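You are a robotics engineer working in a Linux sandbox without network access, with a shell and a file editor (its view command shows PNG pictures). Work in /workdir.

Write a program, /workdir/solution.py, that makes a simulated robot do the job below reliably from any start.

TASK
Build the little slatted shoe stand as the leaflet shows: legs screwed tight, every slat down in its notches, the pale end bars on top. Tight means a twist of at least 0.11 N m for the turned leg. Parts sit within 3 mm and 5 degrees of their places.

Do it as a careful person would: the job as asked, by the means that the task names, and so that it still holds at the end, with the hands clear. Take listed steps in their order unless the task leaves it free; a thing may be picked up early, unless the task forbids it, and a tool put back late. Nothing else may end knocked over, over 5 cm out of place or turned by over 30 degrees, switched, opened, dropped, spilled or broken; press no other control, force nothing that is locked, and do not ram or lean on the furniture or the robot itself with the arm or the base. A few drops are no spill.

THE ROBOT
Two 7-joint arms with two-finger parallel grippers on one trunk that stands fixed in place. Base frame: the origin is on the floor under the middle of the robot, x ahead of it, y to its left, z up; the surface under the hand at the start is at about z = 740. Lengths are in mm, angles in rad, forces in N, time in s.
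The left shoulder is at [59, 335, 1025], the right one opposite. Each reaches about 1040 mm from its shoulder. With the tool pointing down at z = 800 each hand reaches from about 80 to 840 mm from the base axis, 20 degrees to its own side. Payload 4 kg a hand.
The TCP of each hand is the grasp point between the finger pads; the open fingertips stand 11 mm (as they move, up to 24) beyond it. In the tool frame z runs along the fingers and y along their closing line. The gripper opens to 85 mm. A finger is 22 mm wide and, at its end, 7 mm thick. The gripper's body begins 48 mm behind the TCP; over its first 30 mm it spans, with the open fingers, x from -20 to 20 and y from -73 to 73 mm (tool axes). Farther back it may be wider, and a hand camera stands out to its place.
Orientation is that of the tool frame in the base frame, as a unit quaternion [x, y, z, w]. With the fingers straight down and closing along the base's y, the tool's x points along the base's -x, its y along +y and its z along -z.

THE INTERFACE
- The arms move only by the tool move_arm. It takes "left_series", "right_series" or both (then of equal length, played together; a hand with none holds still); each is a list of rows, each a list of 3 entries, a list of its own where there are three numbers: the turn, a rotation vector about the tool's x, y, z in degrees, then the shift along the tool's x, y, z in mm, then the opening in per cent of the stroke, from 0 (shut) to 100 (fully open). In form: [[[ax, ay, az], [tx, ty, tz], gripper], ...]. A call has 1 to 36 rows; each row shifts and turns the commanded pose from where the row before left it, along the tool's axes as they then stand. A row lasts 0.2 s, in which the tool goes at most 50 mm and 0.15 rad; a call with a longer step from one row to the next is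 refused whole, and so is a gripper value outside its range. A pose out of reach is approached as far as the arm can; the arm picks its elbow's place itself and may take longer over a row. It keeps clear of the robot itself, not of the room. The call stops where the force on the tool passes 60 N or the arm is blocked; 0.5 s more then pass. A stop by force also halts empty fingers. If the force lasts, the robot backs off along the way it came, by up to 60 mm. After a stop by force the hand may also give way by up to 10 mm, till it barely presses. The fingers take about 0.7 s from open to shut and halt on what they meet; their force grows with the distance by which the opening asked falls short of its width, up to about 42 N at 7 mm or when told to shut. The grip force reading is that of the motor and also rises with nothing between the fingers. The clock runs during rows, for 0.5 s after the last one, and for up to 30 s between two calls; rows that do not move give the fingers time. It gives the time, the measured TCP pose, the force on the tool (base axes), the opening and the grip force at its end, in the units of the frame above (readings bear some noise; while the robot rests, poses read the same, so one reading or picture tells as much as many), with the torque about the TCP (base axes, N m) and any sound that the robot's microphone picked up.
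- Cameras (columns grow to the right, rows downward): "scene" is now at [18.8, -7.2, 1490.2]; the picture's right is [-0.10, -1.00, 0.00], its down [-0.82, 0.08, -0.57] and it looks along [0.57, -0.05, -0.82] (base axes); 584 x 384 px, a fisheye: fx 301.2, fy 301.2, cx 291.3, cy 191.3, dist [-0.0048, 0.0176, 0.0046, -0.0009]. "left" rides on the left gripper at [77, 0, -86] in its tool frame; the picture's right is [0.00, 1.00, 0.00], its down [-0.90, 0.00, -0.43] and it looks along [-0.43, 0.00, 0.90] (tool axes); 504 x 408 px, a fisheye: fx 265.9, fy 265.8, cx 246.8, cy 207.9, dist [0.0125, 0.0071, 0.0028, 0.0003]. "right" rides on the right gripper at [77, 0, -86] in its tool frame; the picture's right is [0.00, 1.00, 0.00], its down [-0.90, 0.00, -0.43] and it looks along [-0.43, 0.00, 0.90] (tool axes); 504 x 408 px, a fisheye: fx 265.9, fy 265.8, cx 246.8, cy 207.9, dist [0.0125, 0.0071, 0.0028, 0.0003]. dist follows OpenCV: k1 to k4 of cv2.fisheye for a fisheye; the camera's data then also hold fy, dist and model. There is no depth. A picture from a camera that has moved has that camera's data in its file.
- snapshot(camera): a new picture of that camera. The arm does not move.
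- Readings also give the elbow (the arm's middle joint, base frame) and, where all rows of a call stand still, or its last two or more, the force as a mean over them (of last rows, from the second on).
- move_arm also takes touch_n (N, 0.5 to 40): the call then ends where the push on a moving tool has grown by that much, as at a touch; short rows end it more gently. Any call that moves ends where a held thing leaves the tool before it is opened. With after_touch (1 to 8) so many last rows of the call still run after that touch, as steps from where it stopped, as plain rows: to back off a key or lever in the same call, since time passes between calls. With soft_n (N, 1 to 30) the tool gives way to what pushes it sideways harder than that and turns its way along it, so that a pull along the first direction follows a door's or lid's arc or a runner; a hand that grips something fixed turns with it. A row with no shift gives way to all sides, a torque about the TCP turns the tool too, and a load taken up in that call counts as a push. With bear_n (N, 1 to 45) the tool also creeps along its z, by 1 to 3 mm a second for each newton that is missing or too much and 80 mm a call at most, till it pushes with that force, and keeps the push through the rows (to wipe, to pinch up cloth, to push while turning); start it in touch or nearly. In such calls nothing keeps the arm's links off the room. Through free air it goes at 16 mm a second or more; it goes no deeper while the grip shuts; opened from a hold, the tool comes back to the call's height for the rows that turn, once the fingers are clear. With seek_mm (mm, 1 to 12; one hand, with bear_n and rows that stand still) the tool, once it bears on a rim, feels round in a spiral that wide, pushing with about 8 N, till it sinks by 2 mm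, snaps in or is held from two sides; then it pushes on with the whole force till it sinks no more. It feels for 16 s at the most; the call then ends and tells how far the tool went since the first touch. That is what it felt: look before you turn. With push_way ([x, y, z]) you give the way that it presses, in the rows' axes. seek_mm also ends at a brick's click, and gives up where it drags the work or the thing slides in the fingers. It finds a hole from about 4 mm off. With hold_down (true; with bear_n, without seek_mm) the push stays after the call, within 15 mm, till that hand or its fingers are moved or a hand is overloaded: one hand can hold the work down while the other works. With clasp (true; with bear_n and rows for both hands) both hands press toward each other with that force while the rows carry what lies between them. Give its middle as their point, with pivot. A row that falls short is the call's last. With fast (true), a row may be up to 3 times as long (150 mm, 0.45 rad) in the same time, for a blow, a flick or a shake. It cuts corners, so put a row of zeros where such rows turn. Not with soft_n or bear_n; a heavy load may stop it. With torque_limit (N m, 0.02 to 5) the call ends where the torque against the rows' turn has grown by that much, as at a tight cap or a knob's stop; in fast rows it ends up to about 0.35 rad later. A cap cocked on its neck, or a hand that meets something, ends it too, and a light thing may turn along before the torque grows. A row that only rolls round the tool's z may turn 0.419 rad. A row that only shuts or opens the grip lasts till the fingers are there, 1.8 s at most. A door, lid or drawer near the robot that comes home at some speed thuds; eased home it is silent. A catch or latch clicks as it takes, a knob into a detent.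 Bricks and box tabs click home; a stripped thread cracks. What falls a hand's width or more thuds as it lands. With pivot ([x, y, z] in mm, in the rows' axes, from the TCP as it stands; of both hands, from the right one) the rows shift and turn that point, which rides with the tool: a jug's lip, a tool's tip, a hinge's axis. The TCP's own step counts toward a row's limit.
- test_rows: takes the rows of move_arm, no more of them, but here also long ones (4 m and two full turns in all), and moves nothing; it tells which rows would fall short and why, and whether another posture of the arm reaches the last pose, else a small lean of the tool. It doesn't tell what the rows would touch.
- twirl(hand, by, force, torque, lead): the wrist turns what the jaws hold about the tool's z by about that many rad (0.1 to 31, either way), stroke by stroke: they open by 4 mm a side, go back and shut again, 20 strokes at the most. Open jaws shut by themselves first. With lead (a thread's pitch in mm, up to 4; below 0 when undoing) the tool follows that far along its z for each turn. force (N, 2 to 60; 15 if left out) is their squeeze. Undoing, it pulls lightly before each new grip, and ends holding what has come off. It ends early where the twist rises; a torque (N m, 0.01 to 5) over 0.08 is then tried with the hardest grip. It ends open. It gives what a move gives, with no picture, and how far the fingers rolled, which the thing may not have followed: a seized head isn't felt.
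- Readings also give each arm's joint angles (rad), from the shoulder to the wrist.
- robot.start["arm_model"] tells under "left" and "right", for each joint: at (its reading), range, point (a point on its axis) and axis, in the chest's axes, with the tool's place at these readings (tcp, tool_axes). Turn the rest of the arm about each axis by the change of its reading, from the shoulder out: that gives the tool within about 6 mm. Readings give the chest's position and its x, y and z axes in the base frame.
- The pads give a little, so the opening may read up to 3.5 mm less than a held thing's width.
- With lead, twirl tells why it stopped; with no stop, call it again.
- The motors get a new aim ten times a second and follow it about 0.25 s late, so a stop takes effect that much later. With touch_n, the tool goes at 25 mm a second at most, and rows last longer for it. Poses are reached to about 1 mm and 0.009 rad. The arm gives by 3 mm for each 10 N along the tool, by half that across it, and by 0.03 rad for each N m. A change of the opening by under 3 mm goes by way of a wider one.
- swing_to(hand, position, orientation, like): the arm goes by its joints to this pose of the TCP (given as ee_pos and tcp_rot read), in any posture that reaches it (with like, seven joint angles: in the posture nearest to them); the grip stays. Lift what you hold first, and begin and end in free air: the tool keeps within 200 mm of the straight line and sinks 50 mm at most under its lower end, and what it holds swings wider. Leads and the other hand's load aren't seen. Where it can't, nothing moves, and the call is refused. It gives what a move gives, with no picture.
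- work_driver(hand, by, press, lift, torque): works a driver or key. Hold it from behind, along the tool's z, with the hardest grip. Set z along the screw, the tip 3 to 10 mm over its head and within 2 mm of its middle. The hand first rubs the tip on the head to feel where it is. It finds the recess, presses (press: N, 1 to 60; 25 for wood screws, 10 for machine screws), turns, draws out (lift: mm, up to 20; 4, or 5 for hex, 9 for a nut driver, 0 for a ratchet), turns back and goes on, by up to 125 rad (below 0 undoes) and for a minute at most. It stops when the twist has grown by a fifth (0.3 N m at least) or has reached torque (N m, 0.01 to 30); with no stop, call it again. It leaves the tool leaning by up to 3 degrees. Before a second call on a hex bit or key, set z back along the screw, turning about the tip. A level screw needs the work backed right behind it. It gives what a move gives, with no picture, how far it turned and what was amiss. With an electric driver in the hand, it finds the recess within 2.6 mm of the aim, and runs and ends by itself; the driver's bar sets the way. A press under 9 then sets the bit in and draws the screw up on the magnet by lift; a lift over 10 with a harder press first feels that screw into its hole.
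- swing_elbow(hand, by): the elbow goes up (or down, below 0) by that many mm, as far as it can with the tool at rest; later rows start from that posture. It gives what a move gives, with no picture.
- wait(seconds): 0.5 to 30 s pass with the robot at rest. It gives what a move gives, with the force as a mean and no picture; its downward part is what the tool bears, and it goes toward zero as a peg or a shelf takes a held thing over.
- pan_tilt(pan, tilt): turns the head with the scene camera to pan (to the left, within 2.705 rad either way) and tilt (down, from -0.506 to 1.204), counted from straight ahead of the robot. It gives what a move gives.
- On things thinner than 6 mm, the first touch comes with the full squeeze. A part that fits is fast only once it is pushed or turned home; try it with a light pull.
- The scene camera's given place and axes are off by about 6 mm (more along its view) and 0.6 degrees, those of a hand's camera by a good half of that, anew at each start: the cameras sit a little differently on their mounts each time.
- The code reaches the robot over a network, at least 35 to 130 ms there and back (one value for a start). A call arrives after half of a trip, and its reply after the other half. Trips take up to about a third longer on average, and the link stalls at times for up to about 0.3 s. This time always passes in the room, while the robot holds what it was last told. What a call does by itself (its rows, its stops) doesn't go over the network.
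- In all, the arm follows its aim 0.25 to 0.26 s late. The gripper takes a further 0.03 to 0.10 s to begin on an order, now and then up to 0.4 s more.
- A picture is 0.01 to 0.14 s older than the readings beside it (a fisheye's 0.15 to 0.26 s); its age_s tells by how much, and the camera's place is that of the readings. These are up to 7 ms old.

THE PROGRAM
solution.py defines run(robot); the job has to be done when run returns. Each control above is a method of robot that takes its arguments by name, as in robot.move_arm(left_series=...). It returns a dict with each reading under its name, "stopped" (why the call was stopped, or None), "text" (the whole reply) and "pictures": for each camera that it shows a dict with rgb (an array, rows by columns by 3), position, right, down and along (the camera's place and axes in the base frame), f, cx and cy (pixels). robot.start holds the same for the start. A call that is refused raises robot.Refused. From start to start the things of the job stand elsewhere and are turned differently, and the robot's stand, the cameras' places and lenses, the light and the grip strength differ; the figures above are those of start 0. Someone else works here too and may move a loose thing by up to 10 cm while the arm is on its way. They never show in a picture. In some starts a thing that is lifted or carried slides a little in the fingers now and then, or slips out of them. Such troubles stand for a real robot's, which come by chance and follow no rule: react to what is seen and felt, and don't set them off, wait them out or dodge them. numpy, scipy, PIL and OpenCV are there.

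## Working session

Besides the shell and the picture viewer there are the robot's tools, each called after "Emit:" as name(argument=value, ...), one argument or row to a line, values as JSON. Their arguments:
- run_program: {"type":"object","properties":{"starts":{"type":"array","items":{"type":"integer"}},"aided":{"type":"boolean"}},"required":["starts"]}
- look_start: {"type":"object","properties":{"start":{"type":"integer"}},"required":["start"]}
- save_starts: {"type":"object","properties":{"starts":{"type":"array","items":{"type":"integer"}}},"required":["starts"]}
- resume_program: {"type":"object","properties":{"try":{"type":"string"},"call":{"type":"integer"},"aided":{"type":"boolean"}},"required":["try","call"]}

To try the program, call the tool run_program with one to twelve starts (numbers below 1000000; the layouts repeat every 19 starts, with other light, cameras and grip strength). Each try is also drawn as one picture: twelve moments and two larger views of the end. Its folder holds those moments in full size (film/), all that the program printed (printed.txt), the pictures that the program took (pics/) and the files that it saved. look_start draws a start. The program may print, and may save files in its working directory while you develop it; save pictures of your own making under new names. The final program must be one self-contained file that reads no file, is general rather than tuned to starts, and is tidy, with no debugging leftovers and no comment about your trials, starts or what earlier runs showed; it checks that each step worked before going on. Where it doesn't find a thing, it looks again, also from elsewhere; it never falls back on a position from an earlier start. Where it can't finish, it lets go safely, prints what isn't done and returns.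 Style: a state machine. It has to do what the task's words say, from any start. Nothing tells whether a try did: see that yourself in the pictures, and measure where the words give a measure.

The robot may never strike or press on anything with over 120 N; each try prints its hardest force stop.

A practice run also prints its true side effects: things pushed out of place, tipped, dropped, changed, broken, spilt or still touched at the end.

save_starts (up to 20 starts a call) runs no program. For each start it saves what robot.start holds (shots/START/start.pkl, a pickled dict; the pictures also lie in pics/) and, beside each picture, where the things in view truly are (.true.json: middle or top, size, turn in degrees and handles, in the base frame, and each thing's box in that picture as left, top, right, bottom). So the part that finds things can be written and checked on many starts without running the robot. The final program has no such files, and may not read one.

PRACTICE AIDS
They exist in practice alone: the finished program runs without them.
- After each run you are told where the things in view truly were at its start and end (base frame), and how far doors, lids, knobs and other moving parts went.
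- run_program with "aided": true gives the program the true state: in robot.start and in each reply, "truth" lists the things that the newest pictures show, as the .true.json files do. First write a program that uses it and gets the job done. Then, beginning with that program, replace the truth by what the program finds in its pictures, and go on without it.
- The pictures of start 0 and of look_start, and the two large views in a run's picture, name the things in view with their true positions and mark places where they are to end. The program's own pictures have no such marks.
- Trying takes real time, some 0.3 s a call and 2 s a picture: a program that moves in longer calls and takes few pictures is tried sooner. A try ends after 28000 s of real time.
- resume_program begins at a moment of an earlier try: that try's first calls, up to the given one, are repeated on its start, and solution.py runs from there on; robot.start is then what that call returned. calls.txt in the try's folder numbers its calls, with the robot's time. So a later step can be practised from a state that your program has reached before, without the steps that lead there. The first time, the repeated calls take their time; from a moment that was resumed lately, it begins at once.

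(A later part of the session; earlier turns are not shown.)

```bash
cd /workdir; cat src/f_builder.py
```

```text
# ---------------------------------------------------------------------------------- state machine

class State(Enum):
    CALIBRATE = auto()      # find the frame, calibrate the hand cameras on it and find the parts
    CHOOSE = auto()         # pick the next part, its place, the hand and the grasp
    MAKE_ROOM = auto()      # draw the frame nearer if a stud is out of reach
    DRAG = auto()           # draw a part that is hemmed in into the open
    LOOK = auto()           # measure the part once more from just above it
    GRASP = auto()
    MEASURE = auto()        # find how the part lies in the fingers
    INSERT = auto()         # carry the part to its place and lower it until it is in
    SCREW = auto()
    VERIFY = auto()         # let go and see that the part sits
    SET_DOWN = auto()       # put the part on a free spot, to take it anew
    RECOVER = auto()        # after a mishap: empty the hand
    SURVEY = auto()         # look over the whole table again
    INSPECT = auto()        # look over the finished stand
    FINISH = auto()


# Viewpoints of the left hand, mirrored for the right one: x and y from the frame's middle, z, yaw, lean, roll.
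TABLE_VIEWS = [(-170, 400, 1000, 200), (10, 480, 1000, 180), (-130, 330, 1000, 90), (60, 300, 1000, 90),
               (15, 170, 1000, 0), (-150, 170, 1000, 0)]
FURTHER_VIEWS = [(-200, 150, 1000, 180), (-60, 520, 1000, 250), (100, 380, 1000, 135), (-200, 450, 1000, 60),
                 (60, 400, 1000, 30), (-250, 60, 1000, 20), (-130, 80, 1060, 0), (-20, 40, 1060, 90),
                 (30, 70, 1040, 180), (0, 230, 1060, 260)]
FRAME_VIEWS = [(-70, 60, 945, 0, -30), (-20, 110, 965, 0, 0, 30), (0, 20, 860, 0), (-20, 40, 945, 90),
               (-40, 40, 945, 180)]
STAND_VIEWS = [(-10, 90, 1000, 0), (-140, 90, 975, 0, -30)]

TRAVEL_HEIGHT = 965.0       # of the tool, over standing legs
SWING_HEIGHT = 1100.0       # of the tool, for a change of posture
TIGHTENING_TORQUE = 0.2     # N m
THREAD_PITCH = 1.25
FRAME_LEEWAY = 38.0         # how far the frame may be drawn from where it stood
DRAG_LAG = 3.5              # by which a part stays behind the fingertips that draw it
MOST_MISHAPS = 16
MOST_DRAGS = 8
MOST_TRIES = 4              # to get a part into its place, before it is measured again
MOST_MEASUREMENTS = 4       # of a part in the fingers, before it is taken anew


class Builder:
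    def __init__(self, robot):
        self.link = Link(robot)
        self.arms = [Arm(self.link, "right"), Arm(self.link, "left")]
        self.scene = self.planner = self.plan = self.active = None
        self.first_frame = self.lifted = self.aim = None
        self.mishaps = self.idle_surveys = self.pulls = self.drags = self.measurements = 0
        self.low_end = 1

    def run(self):
        handlers = {State.CALIBRATE: self.calibrate, State.CHOOSE: self.choose, State.MAKE_ROOM: self.make_room,
                    State.DRAG: self.drag, State.LOOK: self.look, State.GRASP: self.grasp, State.MEASURE: self.measure, State.INSERT: self.insert,
                    State.SCREW: self.screw, State.VERIFY: self.verify, State.SET_DOWN: self.set_down,
                    State.RECOVER: self.recover, State.SURVEY: self.survey, State.INSPECT: self.inspect}
        state = State.CALIBRATE
        while state is not State.FINISH:
            try:
                state = handlers[state]()
            except Mishap as mishap:
                self.say(f"{state.name.lower()}: {mishap.args[0]}")
                self.mishaps += 1
                state = State.RECOVER if self.mishaps <= MOST_MISHAPS else State.FINISH
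        self.finish()

    def say(self, text):
        print(f"[{self.link.readings['time']:6.0f} s] {text}")

    # Moving and looking

    def go(self, arm, goal, floor=0.0):
        if self.active not in (None, arm):
            self.park(self.active)
        self.active = arm
        if arm.overturned():
            arm.move(shifted(arm.aim, z=max(SWING_HEIGHT - arm.aim[2, 3], 0)))
            arm.swing(parking_pose(arm))
        arm.move(*self.planner.route(arm, goal, floor), wary=not floor and not self.scene.all_found(arm.held))

    def park(self, arm):
        arm.opening = STROKE
        arm.move(*self.planner.route(arm, parking_pose(arm), self.scene.ceiling()))
        self.active = None

    def tour(self, arm, stops):
        x, y = self.scene.frame.middle[:2]
        views, arm.opening = [], STROKE
        for dx, dy, z, yaw, lean, roll in ((*stop, 0, 0)[:6] for stop in stops):
            above = pointing(x + dx, y + arm.side * dy, max(z, TRAVEL_HEIGHT), arm.side * yaw, lean, -arm.side * roll)
            self.go(arm, shifted(arm.within_reach(above), z=z - above[2, 3]), self.scene.ceiling())
            views.append(arm.view())
        return views

    def look_over(self, T):
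        """Views of a place from near by and from several sides."""
        arm = min(self.arms, key=lambda each: norm(each.shoulder - T[:3, 3]))
        x, y = (T[:3, 3] - self.scene.frame.middle)[:2] * (1, arm.side)
        z = max(T[2, 3] + LOOK_HEIGHT, TRAVEL_HEIGHT)
        return self.tour(arm, [(x, y, z, 0), (x, y + 20, z, 90), (x - 40, y, z, 170)])

    def arms_in_turn(self):
        return sorted(self.arms, key=lambda arm: arm is not self.active)

    def let_go(self, arm):
        """Opens a little, draws the fingers off the part and rises to where the camera sees it."""
        arm.held = None
        arm.grip(arm.width + RELEASE)
        sideways = arm.aim[:3, 1]
        clear = shifted(arm.aim, *(24 * unit(np.array([0, 0, 1.0]) - sideways[2] * sideways)))
        arm.play(arm.between(arm.aim, clear, 8.0, 0.1))
        arm.opening = STROKE
        arm.move(arm.within_reach(shifted(clear, z=LOOK_HEIGHT - 24)))

    # States

    def calibrate(self):
        for arm in self.arms:
            arm.opening = STROKE
            high = shifted(arm.aim, z=max(1050 - arm.aim[2, 3], 0))
            arm.move(high, *arm.between(high, parking_pose(arm), 40.0, 0.135))
        frame = self.spot_frame()
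        self.scene = Scene(frame, shifted(frame, 10, 0, MAT_Z - frame[2, 3]))
        self.planner = Planner(self.scene, self.arms)
        views = [view for arm in self.arms for view in self.tour(arm, TABLE_VIEWS + FRAME_VIEWS)]
        near = [view for view in views if norm(view.eye[:2] - frame[:2, 3]) < 330]
        frame, mounts = calibrate(near, frame, ())
        for view in views:
            view.set_mount(mounts[view.camera])
        checks = [fit([view], FRAME, frame, slack(0.1, 0.01), passes=FINE[-1:]) for view in near]
        if np.mean([check.good(0.55) for check in checks]) < 0.8:
            raise Mishap("the views of the frame don't agree")
        self.link.mounts, self.first_frame = mounts, frame
        self.scene = Scene(frame, find_mat(views, frame[:3, 3]).pose)
        self.planner = Planner(self.scene, self.arms)
        self.find_parts(views)
        return State.CHOOSE

    def spot_frame(self):
        chart = Chart((250, -500), (950, 500), 3.0)
        for pan, tilt in ((0, 0.95), (0, 0.75), (0.4, 0.95), (-0.4, 0.95)):
            self.link.call("pan_tilt", pan=pan, tilt=tilt)
            view = self.link.view("scene")
            image = chart.hull([view], [view.clear], "red", MAT_Z + FRAME_HEIGHT)
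            for x, y, yaw in chart.matches(image, FRAME_TEMPLATE, 0.5, 3):
                guess = pose(x, y, MAT_Z + FRAME_HEIGHT, yaw)
                found = fit([view], FRAME, guess, slack((20, 20, 0.01), (0.01, 0.01, 5)), passes=COARSE[1:4])
                if found.good(0.35):
                    return found.pose
        raise Mishap("the frame isn't seen")

    def find_parts(self, views):
        scene = self.scene
        scene.find_parts(views)
        if not scene.all_found():
            views = views + [view for arm in self.arms_in_turn() for view in self.tour(arm, FURTHER_VIEWS)]
            scene.find_parts(views)
            scene.find_strays(views)
        self.say("loose: " + ", ".join(f"{sum(each.shape is shape for each in scene.loose)} x {shape.name}" for shape in PARTS))

    def choose(self):
        scene, planner = self.scene, self.planner
        places, planner.known = scene.open_places(), {}
        if not places:
            return State.INSPECT
        shape = places[0].shape
        strays = list(filter(scene.astray, scene.loose))
        self.plan = planner.plan_tidying(strays, self.active) or self.plan_drag(strays)
        if not self.plan and shape is LEG and self.pulls < 2 and not scene.built(LEG) and self.frame_shift().any():
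            return State.MAKE_ROOM
        self.plan = self.plan or self.plan_step(shape, places)
        if self.plan:
            return State.DRAG if isinstance(self.plan, Drag) else State.LOOK
        self.say(f"no {shape.name} can be brought to its place")
        self.idle_surveys += 1
        return State.SURVEY if self.idle_surveys <= 2 else State.FINISH

    def plan_step(self, shape, places):
        """The next move toward filling one of these places."""
        scene, planner = self.scene, self.planner
        parts = [thing for thing in scene.loose if thing.shape is shape]
        later = [thing for thing in scene.loose if thing.shape is not shape] if shape in (LEG, RAIL) else []
        if shape is LEG:
            places = [place for place in places if place.pose[1, 3] < 0] or places      # the far studs come first
        for part in filter(scene.on_stud, parts):
            parts, places = [part], [scene.on_stud(part)]
        goals = [(scene.target(place), place) for place in places]
        return (planner.plan_clearing(later, self.active) or planner.plan_building(parts, goals, self.active)
                or self.plan_drag([part for part in parts if not planner.can_take(part, 14)]))

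    def plan_drag(self, parts):
        return self.planner.plan_drag(parts) if self.drags < MOST_DRAGS else None

    def frame_shift(self):
        return self.planner.frame_shift(FRAME_LEEWAY - norm((self.scene.frame.pose - self.first_frame)[:2, 3]))

    def make_room(self):
        scene, shift = self.scene, self.frame_shift()
        self.pulls += 1
        grasps = [pose(x, 0, -13, yaw) @ DOWN @ pose(z=-24) for x in (-STUD_X, STUD_X) for yaw in (-np.pi / 2, np.pi / 2)]
        options = [(arm.strain(shifted(scene.frame.pose @ grasp, z=LOOK_HEIGHT)), arm, grasp)
                   for arm in self.arms for grasp in grasps if self.planner.gap(scene.frame.pose @ grasp, 38, scene.frame) > 2]
        cost, arm, grasp = min(options, key=lambda option: option[0], default=(np.inf, None, None))
        if cost == np.inf:
            return State.CHOOSE
        self.say(f"drawing the frame by {shift} mm")
        self.go(arm, shifted(scene.frame.pose @ grasp, z=LOOK_HEIGHT))
        if not scene.locate_stand([arm.view()]):
            raise Mishap("the frame isn't where it was")
        self.close_on(arm, scene.frame.pose @ grasp, 38, 24)
        before = arm.tool
        blocked = arm.feel(shifted(arm.aim, *shift), 20)
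        scene.frame.pose = shifted(scene.frame.pose, *(arm.tool - before)[:2, 3])
        arm.grip(34)
        arm.move(shifted(arm.aim, z=30), step=10.0)
        arm.opening = STROKE
        arm.move(shifted(arm.aim, z=LOOK_HEIGHT - 30))
        if blocked or not scene.locate_stand([arm.view()]):
            raise Mishap("the frame did not follow")
        return State.CHOOSE

    def drag(self):
        arm, tool = self.plan.arm, self.plan.tool
        self.drags += 1
        self.say(f"drawing a {self.plan.part.shape.name} into the open")
        arm.opening = 0.0
        self.go(arm, shifted(tool, z=30))
        if arm.feel(shifted(tool, z=-8), 2.0, 1.5):
            shift = self.plan.shift + DRAG_LAG * unit(self.plan.shift)
            arm.play(arm.between(arm.aim, shifted(arm.aim, *shift), 4.0, 0.1), bear_n=5.0)
            arm.take_bearings()
        arm.move(shifted(arm.aim, z=45), step=10.0)
        self.scene.loose.remove(self.plan.part)
        return State.SURVEY

    def look(self):
        scene, arm, part = self.scene, self.plan.arm, self.plan.part
        arm.opening = STROKE
        self.go(arm, shifted(part.pose @ self.plan.grasp, z=LOOK_HEIGHT))
        view, before = arm.view(), part.pose
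        if not scene.refresh(view, part):
            part.failures += 1
            raise Mishap(f"the {part.shape.name} isn't where it was")
        change = to_twist(inverse(before) @ part.pose)
        return State.GRASP if norm(change[:3]) < 4 and norm(change[3:]) < deg(6) else State.CHOOSE

    def close_on(self, arm, tool, opening, width):
        """Lowers the open fingers round a thing and shuts them on it."""
        sideways = tool[:3, 1]
        up = unit(np.array([0, 0, 1.0]) - sideways[2] * sideways)
        arm.opening = opening
        arm.move(shifted(tool, *(45 * up)), step=10.0)
        arm.play(arm.between(arm.aim, shifted(tool, *(26 * up)), 4.0, 0.1))
        touched = arm.feel(tool, 6.0, 3.0)
        if touched and (arm.tool - tool)[:3, 3] @ up > 2.5:
            arm.move(shifted(tool, z=LOOK_HEIGHT))
            raise Mishap("the fingers met something on the way down")
        arm.sharpen_aim()
        arm.grip(0)
        if not width - 4 < arm.width < width + 3:
            found = arm.width
            arm.grip(opening)
            arm.move(shifted(tool, z=LOOK_HEIGHT))
            raise Mishap(f"the fingers shut at {found:.0f} mm, not at {width:.0f} mm")

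    def grasp(self):
        plan, arm, part = self.plan, self.plan.arm, self.plan.part
        part.failures += 1
        self.close_on(arm, part.pose @ plan.grasp, plan.opening, part.grip_width)
        part.failures -= 1
        arm.held = Thing(part.shape, clamped(part.shape, inverse(arm.tool) @ part.pose))
        astray, way_out = self.scene.astray(part), self.planner.way_out(part)
        self.scene.loose.remove(part)
        if self.scene.on_stud(part):
            plan.place = self.scene.on_stud(part)
            return State.SCREW
        if way_out.any():
            arm.move(shifted(arm.aim, *way_out), step=4.0)
        arm.move(shifted(arm.aim, z=4), shifted(arm.aim, z=30), step=12.0)
        self.lifted, self.measurements, self.aim = arm.aim, 0, Aim()
        return State.SET_DOWN if astray and not plan.place else State.MEASURE

    def measure(self):
        arm = self.plan.arm
        if self.measurements:
            self.go(arm, self.lifted)
        self.measurements += 1
        view = arm.view()
        found = Grip(view, arm.held).measure()
        if not found.good(0.5):
            raise Mishap(f"the {arm.held.shape.name} isn't seen in the {arm.name} hand")
        arm.held.pose = clamped(arm.held.shape, inverse(view.tool) @ found.pose)
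        return State.INSERT if self.plan.place else State.SET_DOWN

    def tool_at(self, target):
        """The tool's pose that brings the held part to this pose, turned as planned."""
        plan, held = self.plan, self.plan.arm.held
        if held.shape is LEG:
            tool = turned(target, plan.turn) @ plan.grasp
            if plan.place:      # the tool stays upright, to turn about the stud
                return shifted(tool, *(target - tool @ held.pose)[:3, 3])
            upright = target @ inverse(held.pose)
            return turned_about(upright, target, yaw_of(tool @ inverse(upright)))
        return turned(target, plan.turn) @ inverse(held.pose)

    def insert(self):
        scene, arm, place = self.scene, self.plan.arm, self.plan.place
        hover = shifted(self.tool_at(scene.target(place)), z=place.depth + HOVER)
        self.go(arm, hover)
        for attempt in range(MOST_TRIES):
            view = arm.view()
            if self.measurements < MOST_MEASUREMENTS and not Grip(view, arm.held).as_before():
                return State.MEASURE
            part = Thing(place.shape, view.tool @ arm.held.pose)
            if not scene.locate_stand([view], [part]) and attempt > 0:
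                raise Mishap("the stand isn't where it was")
            scene.locate_rails([view], [part])
            seat = self.tool_at(scene.target(place))
            if not self.fit_to_insert(seat):
                raise Mishap(f"the {place.shape.name} has slid too far in the fingers")
            if self.tilt_in(arm, place, seat) if place.shape is SLAT else self.lower(arm, place, seat):
                return State.SCREW if place.shape is LEG else State.VERIFY
            arm.move(shifted(arm.aim, z=hover[2, 3] - arm.aim[2, 3]), step=5.0)
        if self.measurements < MOST_MEASUREMENTS:
            return State.MEASURE
        raise Mishap(f"{place.name} doesn't go in")

    def tilt_in(self, arm, place, seat):
        """Sets a slat in corner first, lets the notches guide it, and tells whether it is down."""
        target = self.scene.target(place)
        grasp = inverse(target) @ seat
        side = self.planner.entry_side(arm, target, grasp)
        if side is None:
            raise Mishap("the slat has slid too far in the fingers")
        self.low_end = -self.low_end        # in turn, so that the pushes don't add up to move the stand
        stages = [entering(target, stage, self.low_end, side) @ grasp for stage in ENTRY]
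        arm.move(shifted(stages[0], z=place.depth + HOVER), step=5.0)
        if not arm.feel(shifted(stages[0], z=-6), 5.0, 1.5):
            return False
        early = (arm.tool - stages[0])[2, 3]        # the slat may hang lower in the fingers than it looks
        if early > 11:
            return False
        arm.glide(*(shifted(stage, z=early + 1.8) for stage in stages))
        touched = arm.feel(shifted(stages[-1], z=early - 5), 6.0, 1.5)
        return touched and (arm.tool - seat)[2, 3] < max(early, 0) + 1.5

    def lower(self, arm, place, seat):
        """Lowers a part gently onto its stud or dowels, presses it home, and tells whether it is down."""
        def height():
            return (arm.tool - seat)[2, 3]

        goal = shifted(seat, *self.aim.best())
        arm.move(shifted(goal, z=place.depth + HOVER), step=5.0)
        arm.play(arm.between(arm.aim, shifted(goal, z=place.depth + 3), 1.0, 0.1))
        arm.sharpen_aim()
        arm.feel(shifted(goal, z=-5), 5.0)
        for force in () if place.shape is LEG else (10.0, 15.0):
            if 1.3 < height() < place.depth - 1.6:
                arm.feel(shifted(goal, z=-6), force, 1.5)
        self.aim.tried_at((arm.tool - seat)[:2, 3])
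        return -3.5 < height() < 8

    def fit_to_insert(self, seat):
        arm, place = self.plan.arm, self.plan.place
        foot = arm.held.pose[:3, 3]
        if place.shape is LEG and (tilt_of(seat @ arm.held.pose) > deg(2) or norm(foot[:2]) > 4.5 or foot[2] > 131):
            return False
        return arm.stretch(shifted(seat, z=place.depth + HOVER)) < FULL_REACH and self.planner.gap(seat, arm.width) > 0

    def screw(self):
        arm, rolled = self.plan.arm, 0.0
        arm.held = None
        while rolled < 45:
            reply = self.link.call("twirl", hand=arm.name, by=25, force=20, torque=TIGHTENING_TORQUE, lead=THREAD_PITCH)
            arm.take_bearings()
            arm.opening = arm.width
            rolled += max(abs(reply["fingers rolled"]), 5.0)
            if reply["stopped"] and "torque asked for" in reply["stopped"]:
                return State.VERIFY
        self.let_go(arm)
        raise Mishap(f"{self.plan.place.name} doesn't come tight")

    def verify(self):
        scene, arm, place = self.scene, self.plan.arm, self.plan.place
        self.let_go(arm)
        views = [arm.view()]
        scene.locate_stand(views, [Thing(place.shape, scene.target(place))])
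        found = scene.locate_built(views, place, SEATED[place.shape is LEG])
        if found.good(0.55) and scene.seat(place, found.pose):
            self.say(f"{place.name} is in")
            self.idle_surveys = 0
            return State.CHOOSE
        if found.good(0.55):
            scene.loose.append(Thing(place.shape, tidied(place.shape, found.pose)))
        raise Mishap(f"{place.name} doesn't sit in its place")

    def set_down(self):
        scene, plan, arm = self.scene, self.plan, self.plan.arm
        tool = self.tool_at(plan.target)
        scene.blocked.append(plan.target[:3, 3])        # until it has proved free
        self.go(arm, shifted(tool, z=HOVER))
        arm.feel(shifted(tool, z=-6), 3.0, 1.5)
        if (arm.tool - tool)[2, 3] > 5 and not scene.all_found(arm.held) and len(scene.blocked) < 3:
            arm.move(shifted(tool, z=30))
            raise Mishap("the spot isn't free")
        scene.blocked.pop()
        part = Thing(arm.held.shape, tool @ arm.held.pose, plan.part.failures)
        self.let_go(arm)
        self.say(f"a {part.shape.name} is set down to be taken anew")
        if not scene.settle(arm.view(), part):
            raise Mishap(f"the {part.shape.name} did not stay where it was put")
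        return State.CHOOSE

    def recover(self):
        if not self.link.mounts:
            return State.CALIBRATE
        for arm in self.arms:
            if arm.held:
                self.plan = self.planner.plan_put_away(arm, self.plan.part.failures + 1)
                if self.plan is None:
                    return State.FINISH
                return State.SET_DOWN
        return State.SURVEY

    def survey(self):
        views = [view for arm in self.arms_in_turn() for view in self.tour(arm, TABLE_VIEWS)]
        self.check_stand(views)
        self.find_parts(views)
        return State.CHOOSE

    def check_stand(self, views):
        """Measures the stand; parts that are no longer in their places count as missing."""
        scene = self.scene
        views = sorted(views, key=lambda view: norm(view.eye - scene.frame.middle))[:4]
        if not (scene.locate_stand(views) or scene.search_stand(views)):
            raise Mishap("the stand isn't found")
        for place in scene.exposed_places():
            if not (scene.still_seated(views, place) or scene.still_seated(self.look_over(scene.target(place)), place)):
                self.say(f"{place.name} is not in its place")
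                place.seated = None
        scene.claim_places(views)

    def inspect(self):
        self.check_stand([view for arm in self.arms_in_turn() for view in self.tour(arm, STAND_VIEWS)])
        return State.SURVEY if self.scene.open_places() else State.FINISH

    def finish(self):
        for arm in self.arms_in_turn() if self.scene else ():
            try:
                if arm.held:
                    arm.feel(shifted(arm.aim, z=MAT_Z - arm.aim[2, 3]), 3.0, 4.0)
                    self.let_go(arm)
                self.park(arm)
            except Mishap as mishap:
                self.say(f"finish: {mishap.args[0]}")
        undone = [place.name for place in self.scene.places if place.seated is None] if self.scene else ["everything"]
        self.say("not done: " + ", ".join(undone) if undone else "the shoe stand is built")


def clamped(shape, T):
    """A part's pose in the tool frame once the fingers have squared and centred it."""
    if shape is LEG:
        return T @ pose(yaw=np.arctan2(-T[1, 0] * np.copysign(1, T[1, 1]), abs(T[1, 1])))
    nearest = np.abs(T[1, :3]).argmax()
    axis = T[:3, nearest] * np.sign(T[1, nearest])
    T = from_twist(np.r_[0, 0, 0, np.cross(axis, (0, 1, 0))]) @ T
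    return shifted(T, y=-T[1, 3])


class Aim:
    """Where a place may truly be, counted from where it is seen; each miss rules out a patch."""

    STEP = 0.2
    PLAY = 1.1      # how far a part may be off and still go in

    def __init__(self):
        self.grid = np.stack(np.meshgrid(*2 * [np.arange(-20, 21) * self.STEP]), -1)
        distance = norm(self.grid, axis=-1)
        self.belief = np.exp(-0.5 * (distance / 0.5) ** 2) + 0.03 * np.exp(-0.5 * (distance / 1.5) ** 2)

    def best(self):
        chance = cv2.GaussianBlur(self.belief, (0, 0), 0.7 * self.PLAY / self.STEP, borderType=cv2.BORDER_CONSTANT)
        return self.grid[np.unravel_index(chance.argmax(), chance.shape)]

    def tried_at(self, offset):
        self.belief *= 0.05 + ramp(np.abs(self.grid - offset).max(-1), self.PLAY - 0.4, self.PLAY + 0.3)


def parking_pose(arm):
    return pointing(450, arm.side * 600, 1070, arm.side * 150)


def turned_about(T, centre, yaw):
    return turned(centre, yaw) @ inverse(centre) @ T


PARTS = (SLAT, LEG, RAIL, BAR)


def run(robot):
    Builder(robot).run()
```

```bash
cd /workdir/dev; for f in build.sh wrap.py lib.py t11.py t27.py t28.py t32.py x5.py s.py d.sh ed.py cmp.py t31.py; do echo "=== $f"; cat $f; done
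```

```text
=== build.sh
#!/bin/bash
# build.sh [final | resume RUN CALL] [extra files]
cd /workdir
if [ "$1" = final ]; then cat src/*.py > solution.py; exit; fi
cat src/*.py dev/wrap.py > solution.py
if [ "$1" = resume ]; then python - "$2" "$3" >> solution.py <<'PY'
import sys,pickle,base64
d=open('/workdir/runs/%s/state_%04d.pkl'%(sys.argv[1],int(sys.argv[2])),'rb').read()
import glob
last={}
for r in sorted(glob.glob('/workdir/runs/*_'+sys.argv[1].split('_')[1]+'/log.pkl')):
    x=pickle.load(open(r,'rb'))
    if isinstance(x,tuple) and 'arm_model' in x[2]: last=dict(x[2])
f=open('/workdir/runs/%s/log.pkl'%sys.argv[1],'rb')
for k in range(int(sys.argv[2])+1): last.update(pickle.load(f)[2])
last={k:v for k,v in last.items() if k not in('pictures','truth','text')}
print('import base64\nRESUME=pickle.loads(base64.b64decode(%r))\nRESUME_START=pickle.loads(base64.b64decode(%r))'%(base64.b64encode(d),base64.b64encode(pickle.dumps(last))))
PY
shift 3; fi
for f in "$@"; do cat $f >> solution.py; done
python -c "import ast;ast.parse(open('/workdir/solution.py').read())"
=== wrap.py


# ===== development wrapper (not part of the final program) =====
import pickle, time, traceback
np.set_printoptions(precision=2,suppress=True,linewidth=200)
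DBG=open('debug.txt','w')
def dbg(*a): print(*a,file=DBG,flush=True)
def ps(T): return '%.1f %.1f %.1f | %.1f %.1f %.1f'%(*T[:3,3],*Rotation.from_matrix(T[:3,:3]).as_euler('ZYX',degrees=True))
def tw(T): t=to_twist(T); return '%.2f %.2f %.2f | %.2f %.2f %.2f'%(*t[:3],*np.degrees(t[3:]))
class Rec:
    def __init__(s,robot):
        s.robot=robot; s.start=robot.start; s.Refused=robot.Refused; s.f=open('log.pkl','wb'); s.n=0; s.truth=None
        pickle.dump(('start',{},robot.start),s.f)
    def __getattr__(s,name):
        def f(**kw):
            r=getattr(s.robot,name)(**kw); s.n+=1; s.truth=r.get('truth',s.truth); pickle.dump((name,kw,r),s.f); s.f.flush()
            t=' / '.join(l for l in r['text'].split('\n') if not l.startswith(('left_','right_','chest','head','time')) and 'joints allow' not in l)
            if name!='snapshot' and t.strip() and 'as much as was asked' not in t: dbg('   #%d'%s.n,name,t[:400])
            return r
        return f
def _state(name):
    f=getattr(Builder,name)
    def g(self):
        p=self.plan
        try: pickle.dump(dump(self),open('state_%04d.pkl'%REC.n,'wb')) if name=='choose' else None
        except Exception as e: dbg('dump failed',e)
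        dbg('== #%d t=%.0f real=%.0f %s'%(REC.n,self.link.readings['time'],time.time()-T0,name), ('%s %s -> %s part %s grasp %s open %.0f'%(p.arm.name,p.part.shape.name,p.place.name if p.place else ps(p.target),ps(p.part.pose),ps(p.grasp@DOWN),p.opening)) if name=='look' else '')
        return f(self)
    setattr(Builder,name,g)
def dump(b):
    s=b.scene
    return dict(frame=s.frame.pose,mat=s.mat.pose,loose=[(t.shape.name,t.pose,t.failures) for t in s.loose],seated=[p.seated for p in s.places],mounts=b.link.mounts,first=b.first_frame,active=b.active and b.active.name,aims=[(a.aim,a.opening) for a in b.arms],pulls=b.pulls)
def load(b,d):
    b.scene=s=Scene(d['frame'],d['mat']); b.planner=Planner(s,b.arms); sh={x.name:x for x in PARTS}
    s.loose=[Thing(sh[n],p,f) for n,p,f in d['loose']]
    for p,x in zip(s.places,d['seated']): p.seated=x
    b.link.mounts=d['mounts']; b.first_frame=d['first']; b.pulls=d['pulls']
    for a,(aim,o) in zip(b.arms,d['aims']):
        a.aim,a.opening=aim,o
        if a.name==d['active']: b.active=a
for _n in 'calibrate choose make_room drag look grasp measure insert screw verify set_down recover survey inspect'.split(): _state(_n)
_fit=fit
def fit(views,shape,guess,freedom,others=(),passes=COARSE,riders=()):
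    f=_fit(views,shape,guess,freedom,others,passes,riders)
    if not QUIET and (len(views)==1 and freedom[0]!=0.1 or shape is FRAME and len(views)>1): dbg('   #%d fit %s %.2f n%d'%(REC.n,shape.name,f.score,f.count),ps(f.pose),' moved',tw(inverse(guess)@f.pose))
    return f
_feel=Arm.feel
def feel(self,goal,force,step=2.0):
    r=_feel(self,goal,force,step)
    dbg('   #%d feel'%REC.n,r,'tool-goal',(self.tool-goal)[:3,3],'rot',np.degrees(to_twist(inverse(goal)@self.tool)[3:]),'F',self.read('ft_force'),'T',self.read('torque'),'z %.1f'%self.tool[2,3],'stretch %.0f'%self.stretch(self.tool),'q7 %.0f/%.0f'%(np.degrees(self.read('joint angles')[6]),np.degrees(self.roll_joint(self.tool))))
    return r
Arm.feel=feel
_seat=Scene.seat
def seat(self,place,T):
    r=_seat(self,place,T); (QUIET and r) or dbg('   seat',place.name,r,tw(inverse(self.frame.pose@place.pose)@T)); return r
Scene.seat=seat
def near_truth(p):
    t=min(REC.truth or [],key=lambda t:norm(np.array(t['centre'])-p),default=None)
    return t and (t['centre'],t['yaw'],t['foot_top_z'])
def _g(name):
    f=getattr(Grip,name)
    def g(self):
        global QUIET
        QUIET=True; r=f(self); T=r.pose if name=='measure' else self.guess; m=apply(T,self.shape.centre)
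        f_=r if name=='measure' else self.fit(self.guess,2,.5,1.2,FINE); sc=f_.score; QUIET=False
        dbg('   #%d'%REC.n,name,'%.2f'%sc,ps(DOWN@inverse(self.view.tool)@T),'change',tw(inverse(self.guess)@f_.pose),'mid',m,'truth',near_truth(m))
        return r
    setattr(Grip,name,g)
_g('measure'); _g('as_before'); QUIET=False
_say=Builder.say
def say(self,text): (' is in' in text or 'loose' in text or 'anew' in text) or _say(self,text[:70]); dbg('>> #%d'%REC.n,text)
Builder.say=say
def run(robot):
    global REC,T0
    REC=Rec(robot); T0=time.time()
    if RESUME:
        st=dict(RESUME_START); st.update(robot.start); REC.start=st
    b=Builder(REC)
    if RESUME:
        load(b,RESUME); b.calibrate=lambda: State.CHOOSE
    try: b.run()
    except Exception: dbg(traceback.format_exc()); raise
    finally: dbg('end real=%.0f cpu=%.0f'%(time.time()-T0,time.process_time()))
RESUME=None

_ss=Scene.still_seated
def still_seated(self,views,place):
    global QUIET
    QUIET=True; f=self.locate_built(views, place, SEATED[place.shape is LEG]); r=_ss(self,views,place); QUIET=False
    if f.score<0.6 or not r: dbg('   still',place.name,r,'%.2f n%d'%(f.score,f.count))
    return r
Scene.still_seated=still_seated
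=== lib.py
import sys,glob,pickle,json,time
sys.path.insert(0,'/workdir/dev')
for f in sorted(glob.glob('/workdir/src/*.py')): exec(compile(open(f).read(),f,'exec'))
np.set_printoptions(precision=2,suppress=True,linewidth=200)
def save(name,im):
    if im.dtype!=np.uint8: im=(np.clip(np.nan_to_num(im),0,1)*255).astype(np.uint8)
    cv2.imwrite('/workdir/view/'+name,cv2.cvtColor(im,cv2.COLOR_RGB2BGR) if im.ndim==3 else im)
def zoom(im,k): return cv2.resize(im,None,fx=k,fy=k,interpolation=cv2.INTER_CUBIC)
MP=np.stack(np.meshgrid(np.arange(300,750,12.),np.arange(-450,450,12.),[749.]),-1).reshape(-1,3)
def log_of(run):
    run=glob.glob(f'/workdir/runs/{run}*')[0]
    f=open(run+'/log.pkl','rb'); log=[]
    while True:
        try: x=pickle.load(f)
        except EOFError: break
        if isinstance(x,list): return x
        log.append(x)
    return log
def state_of(run,n=None):
    run=glob.glob(f'/workdir/runs/{run}*')[0]
    fs=sorted(glob.glob(run+'/state_*.pkl'))
    if n is not None: fs=[f for f in fs if int(f[-8:-4])<=n] or fs[:1]
    return pickle.load(open(fs[-1],'rb'))
def scene_of(d):
    s=Scene(d['frame'],d['mat']); sh={x.name:x for x in PARTS}
    s.loose=[Thing(sh[n],p,f) for n,p,f in d['loose']]
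    for p,x in zip(s.places,d['seated']): p.seated=x
    return s
def views_of(run,mounts=None,only=None):
    log=log_of(run); last={}; out={}
    for k,(n,kw,r) in enumerate(log):
        last.update(r)
        if n=='snapshot' and (only is None or k in only):
            c=kw['camera']; T=w=None
            if c!='scene':
                T=np.eye(4); T[:3,:3]=Rotation.from_quat(last[c+'_tcp_rot']).as_matrix(); T[:3,3]=last[c+'_ee_pos']; w=last[c+'_width']
            out[k]=View(r['pictures'][c],c,(mounts or {}).get(c,np.eye(4)),MP,T,w); out[k].truth=r.get('truth')
    return out,log
def truth(i):
    seen={}
    for c in ['scene','left','right']:
        for t in json.load(open(f'/workdir/shots/{i%19}/pics/000_{c}.true.json'))['things']: seen[tuple(t['centre'])]=t
    return list(seen.values())
def overlay(v,things,k=2,im=None,col=(0,255,0),others=()):
    im=zoom(v.rgb,k) if im is None else im
    for t in things:
        e=visible_edges(v,t,others)
        for u in e.pixels: cv2.circle(im,(int((u[0]+.5)*k*4-2),int((u[1]+.5)*k*4-2)),4,col,-1,cv2.LINE_AA,2)
    return im
def tile(ims,cols=2):
    h=max(i.shape[0] for i in ims); w=max(i.shape[1] for i in ims); W=np.zeros((h*((len(ims)+cols-1)//cols),w*min(cols,len(ims)),3),np.uint8)
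    for j,i in enumerate(ims): W[(j//cols)*h:(j//cols)*h+i.shape[0],(j%cols)*w:(j%cols)*w+i.shape[1]]=i
    return W
def ps(T): return '%.1f %.1f %.1f | %.1f %.1f %.1f'%(*T[:3,3],*Rotation.from_matrix(T[:3,:3]).as_euler('ZYX',degrees=True))
def tw(T): t=to_twist(T); return '%.2f %.2f %.2f | %.2f %.2f %.2f'%(*t[:3],*np.degrees(t[3:]))
=== t11.py
from lib import *
import lib
# offline: plan the whole job on the detected scenes
class FakeRobot:
    Refused=Exception
    def __init__(s,start): s.start=start
for i in map(int,sys.argv[1:]):
    rs=[r for r in sorted(glob.glob(f'/workdir/runs/0[1-9][0-9]_start{i}')) if glob.glob(r+'/state_*')]
    if rs:
        d=pickle.load(open(sorted(glob.glob(rs[-1]+'/state_*'))[0],'rb')); F,M,L=d['frame'],d['mat'],[(n,p) for n,p,_ in d['loose']]
    else:
        try: F,m=pickle.load(open(f'cal{i}.pkl','rb')); M,L=pickle.load(open(f'sc{i}.pkl','rb')); F[2,3]=787
        except FileNotFoundError: print('start',i,'none'); continue
    b=Builder(FakeRobot(pickle.load(open(f'/workdir/shots/{i}/start.pkl','rb'))))
    b.scene=s=Scene(F,M); b.planner=Planner(s,b.arms); sh={x.name:x for x in PARTS}; s.loose=[Thing(sh[n],p) for n,p in L]; b.first_frame=F.copy()
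    print('start',i)
    for k in range(40):
        t0=time.time(); st=b.choose(); dt=time.time()-t0
        if st is State.MAKE_ROOM: sh_=b.frame_shift(); print('  shift',sh_); s.frame.pose=shifted(s.frame.pose,*sh_); b.pulls+=1; continue
        if st is not State.LOOK: print(st); break
        p=b.plan; a=p.arm; b.active=a; pick=p.part.pose@p.grasp; put=turned(p.target,p.turn)@p.grasp
        a.aim=shifted(pick,z=30); a.held=Thing(p.part.shape,inverse(p.grasp)); s.loose.remove(p.part); a.opening=0
        b.link.readings[a.name+'_joint angles']=[0]*6+[a.roll_joint(a.aim)]; b.link.readings[a.name+'_width']=26
        t0=time.time()
        try: r=b.planner.route(a,shifted(put,z=HOVER+(p.place.depth if p.place else 0))); rs='n%d zmax %.0f'%(len(r),max(x[2,3] for x in r))
        except Mishap as e: rs='NO ROUTE'
        print('  %-5s %-13s from %4.0f %4.0f g %s op %2.0f st %3.0f %3.0f q7 %4.0f %4.0f %s  %.1fs %.1fs'%(a.name,p.place.name if p.place else '@%.0f,%.0f'%tuple(p.target[:2,3]),*p.part.pose[:2,3],ps(p.grasp@DOWN),p.opening,a.stretch(pick),a.stretch(put),np.degrees(a.roll_joint(pick)),np.degrees(a.roll_joint(put)),rs,dt,time.time()-t0))
        a.held=None
        if p.place: p.place.seated=p.place.pose
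        else: s.loose.append(Thing(p.part.shape,s.laid(p.part.shape,pose(*p.target[:3,3],yaw_of(p.target)))))
=== t27.py
from lib import *
class FakeRobot:
    Refused=Exception
    def __init__(s,start): s.start=start
def builder_of(run,n=None):
    d=state_of(run,n); b=Builder(FakeRobot(log_of(run)[0][2] if 'arm_model' in log_of(run)[0][2] else pickle.load(open('/workdir/shots/0/start.pkl','rb'))))
    b.scene=s=scene_of(d); b.planner=Planner(s,b.arms); b.first_frame=d['first']; return b
if __name__=='__main__':
    b=builder_of('015'); s=b.scene; p=b.planner; leg=[t for t in s.loose if t.shape is LEG][0]
    G,C=grasps_of(leg); arm=b.arms[1]
    for g,c in zip(G,C):
        t=leg.pose@g
        print(ps(g@DOWN),'|',ps(t@DOWN),'strain %.1f st %.0f q7 %.0f'%(arm.strain(t),arm.stretch(t),np.degrees(arm.roll_joint(t))),'gap %.1f'%p.gap(t,50,leg),p.opening(t,28,leg))
=== t28.py
from t27 import *
b=builder_of(sys.argv[1],int(sys.argv[2]) if len(sys.argv)>2 else None); s=b.scene
if sys.argv[1]=='015': s.steps[0][:]=[]
for k in range(3):
    t0=time.time(); st=b.choose(); p=b.plan
    print(st,'%.1fs'%(time.time()-t0))
    if st is State.DRAG: print(p.arm.name,p.part.shape.name,ps(p.tool),p.shift); p.part.pose=shifted(p.part.pose,*p.shift); continue
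    if st is not State.LOOK: break
    print(p.arm.name,p.part.shape.name,ps(p.part.pose),'g',ps(p.grasp@DOWN),'->',p.place and p.place.name,ps(p.target),np.degrees(p.turn),'tool',ps(turned(p.target,p.turn)@p.grasp@DOWN))
    s.loose.remove(p.part)
    if p.place: p.place.seated=p.place.pose
    else: s.loose.append(Thing(p.part.shape,p.target))
=== t32.py
from t29 import *
for arg in sys.argv[1:]:
    run,*only=arg.split(':'); log=log_of(run)
    for a,b in surveys(run):
        if only and str(b) not in only: continue
        s,views=before(run,log,a,b); T=truths(log,b-22,b); n=len(s.loose); t0=time.time()
        # seated slats that the truth does not confirm are dropped
        s.find_parts(views); m=len(s.loose)
        if not s.all_found(): s.find_strays(views)
        dist=lambda t:min(norm(t.middle-x['centre']) for x in T)
        print(run,b,len(views),'missing',[s.missing(p) for p in PARTS],'%.0fs'%(time.time()-t0),'worst %.1f'%max(dist(t) for t in s.loose if t.shape is not LEG),flush=True)
        if a or m<len(s.loose):
            for me,t in sorted(s.suspects,key=lambda x:-x[0])[:4]:
                if me>0.5: print('    ','*' if t in s.loose else ' ',t.shape.name,'%.2f'%me,ps(t.pose),'d%.0f'%dist(t),flush=True)
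=== x5.py

# ---- forced drops (practice only)
import zlib
P_DROP={'slat':0.4,'leg':0.6,'rail':0.5,'end bar':0.5}; LOW={'slat':0.5,'leg':0.15,'rail':0.3,'end bar':0.4}; LAST='rail'; FIRST=0
MOST_MISHAPS=30
_insert0=Builder.insert
def _insert(self):
    if not hasattr(self,'rng'): self.rng=np.random.default_rng(zlib.crc32(np.array(REC.start['left_ee_pos']).tobytes()+np.array(REC.start['left_ft_force']).tobytes())); self.seen=set()
    scene,arm,place=self.scene,self.plan.arm,self.plan.place
    key=sum(p.seated is not None for p in scene.places)
    if key not in self.seen and key>=FIRST:
        self.seen.add(key)
        if self.rng.random()<P_DROP[place.shape.name]:
            poses=self.planner.route(arm,shifted(self.tool_at(scene.target(place)),z=place.depth+HOVER))
            k=max(int(round(self.rng.uniform(LOW[place.shape.name],1.0)*len(poses))),1)
            arm.move(*poses[:k])
            dbg('>> #%d FORCED'%REC.n,place.name,'%d/%d'%(k,len(poses)),ps(arm.tool@arm.held.pose))
            held,arm.held=arm.held,None
            arm.grip(arm.width+12); arm.move(shifted(arm.aim,z=25)); arm.held=held; arm.grip(0); arm.held=None
            raise Mishap('forced')
    return _insert0(self)
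Builder.insert=_insert
_choose0=Builder.choose
def _choose(self):
    o=self.scene.open_places()
    if o and o[0].shape.name==LAST: return State.FINISH
    return _choose0(self)
Builder.choose=_choose
_ff=Scene.find_fallen
def _find_fallen(self,views,shape):
    pickle.dump(dict(frame=self.frame.pose,mat=self.mat.pose,loose=[(t.shape.name,t.pose,t.failures) for t in self.loose],seated=[p.seated for p in self.places],n=len(views),shape=shape.name),open('fallen_%04d.pkl'%REC.n,'wb'))
    n=len(self.loose); t0=time.time(); _ff(self,views,shape)
    dbg('>> #%d fallen'%REC.n,shape.name,[ps(t.pose) for t in self.loose[n:]],'%.0fs'%(time.time()-t0))
Scene.find_fallen=_find_fallen
=== s.py
import sys,re,glob
# s.py RUNGLOB [filter]: one line for each part handled
flt=sys.argv[2] if len(sys.argv)>2 else ''
for run in sorted(glob.glob('/workdir/runs/%s*'%sys.argv[1])):
    out=[];st=''
    for l in open(run+'/debug.txt'):
        m=re.match(r'== #(\d+) t=(\d+) real=\d+ (\w+)(.*)',l)
        if m:
            st=m.group(3)
            if st=='look':
                x=re.match(r' (\w+) (.*?) -> (.*?) part .* grasp (\S+) \S+ \S+ \| \S+ (\S+)',m.group(4)); t=x.group(3)
                out.append('%s #%s %s %s o%.0f l%.0f'%(run[-2:],m.group(1),x.group(1)[0],t if t[0].isalpha() else x.group(2)+'>spot',float(x.group(4)),float(x.group(5))))
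            continue
        if not out: continue
        m=re.match(r'\s+#\d+ measure (\S+) .* change (\S+) (\S+) (\S+) \| (\S+) (\S+) (\S+)',l)
        if m: out[-1]+=' M%s(%.1f,%.1f,%.1f,%.0f)'%(m.group(1)[1:],*map(float,m.group(2,3,4,6)))
        m=re.match(r'\s+#\d+ feel (\w+) tool-goal \[\s*(\S+)\s+(\S+)\s+([^\]\s]+)',l)
        if m and st=='insert': out[-1]+=' %s%.1f'%('' if m.group(1)=='True' else '!',float(m.group(4))-3)
        m=re.match(r'\s+#\d+ fit (?!frame)(\w+|end bar) (\d\S+) n(\d+) .* moved (\S+) (\S+) (\S+) \| (\S+) (\S+) (\S+)',l)
        if m and st=='verify': out[-1]+=' V%s(%.1f,%.1f,%.1f|%.1f,%.1f,%.1f)'%(m.group(2)[1:],*map(float,m.groups()[3:]))
        if l.startswith('>>') and ' is in' not in l and 'loose' not in l: out[-1]+=' >>'+l.split(' ',2)[2].strip()[:34]
    for o in out:
        if re.search(flt,o): print(o[:260])
=== d.sh
#!/bin/bash
# d.sh RUN FROM TO: compact debug lines
awk -v a=$2 -v b=$3 '{ if (match($0,/#[0-9]+/)) n=substr($0,RSTART+1,RLENGTH-1)+0; if (n>=a && n<=b) print }' /workdir/runs/$1/debug.txt | grep -v "${4:-seat rail}" | sed 's/truth (\(.*\), \[.*/truth \1/; s/tool-goal/d/; s/  */ /g; s/\.0\b//g' | cut -c1-190
=== ed.py
def sub(path,old,new,n=1):
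    path='/workdir/src/'+{'a':'a_geometry','b':'b_vision','c':'c_scene','d':'d_arm','e':'e_planner','f':'f_builder'}.get(path,path)+'.py'
    s=open(path).read(); assert s.count(old)>=1,(path,old); assert n==0 or s.count(old)==n,(path,old,s.count(old)); open(path,'w').write(s.replace(old,new))
def between(path,start,end,new):
    path='/workdir/src/'+{'a':'a_geometry','b':'b_vision','c':'c_scene','d':'d_arm','e':'e_planner','f':'f_builder'}.get(path,path)+'.py'
    s=open(path).read(); a=s.index(start); b=s.index(end,a+1) if end else len(s); open(path,'w').write(s[:a]+new+s[b:])
=== cmp.py
from lib import *
# cmp.py RUN [calls]: known loose parts against the truth after each survey
def truths(log,a,b):
    seen={}
    for k in range(a,b+1):
        for t in log[k][2].get('truth') or []: seen[(t['name'] if 'name' in t else t.get('what'),tuple(np.round(t['centre'])))]=t
    return list(seen.values())
if __name__=='__main__':
  import re
  for run in sorted(glob.glob('/workdir/runs/%s*'%sys.argv[1])):
    run=run.split('/')[-1]; log=log_of(run); txt=open('/workdir/runs/%s/debug.txt'%run).read()
    for m in list(re.finditer(r'>> #(\d+) loose',txt))[1:]:
        n=int(m.group(1)); d=state_of(run,n); s=scene_of(d); T=truths(log,n-22,n)
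        things=s.loose+s.built(); out=[]
        for t in T:
            dd=min(norm(x.middle-t['centre']) for x in things)
            if dd>3.5: out.append('T %s %s y%.0f z%s'%(list(t.values())[0][-6:],np.round(t['centre']),t['yaw'],t['foot_top_z']))
        for x in s.loose:
            dd=min(norm(x.middle-t['centre']) for t in T)
            if (x.shape is not LEG and dd>3.5) or x.toppled or s.astray(x): out.append('K %s %s d%.0f'%(x.shape.name,ps(x.pose),dd))
        print(run,n,'missing',[s.missing(p) for p in PARTS]); [print('     ',o) for o in out]
=== t31.py
from t29 import *
# t31.py RUN SURVEYEND x y z : the best views of a place, with the known things
ims=[]
args=sys.argv[1:]
while args:
    run,b,x,y,z=args[:5]; args=args[5:]; b=int(b); p=np.array([x,y,z],float)
    a=[a for a,bb in surveys(run) if bb==b][0]; d=state_of(run,b); s=scene_of(d)
    vs=views_of(run,d['mounts'],range(a+1,b+1))[0]
    vs=[v for v in vs.values() if v.shows(v.project(p[None]))[0]]
    vs=sorted(vs,key=lambda v:norm(v.eye-p)+0.8*norm(v.project(p[None])[0]-(250,150)))[:3]
    for v in vs:
        im=overlay(v,[t for t in s.loose if s.astray(t) or t.toppled],2); u=(v.project(p[None])[0]*2).astype(int)
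        im=cv2.copyMakeBorder(im,200,200,200,200,cv2.BORDER_CONSTANT); ims.append(im[u[1]+40:u[1]+360,u[0]:u[0]+400])
save('m.png',tile(ims,3))
```

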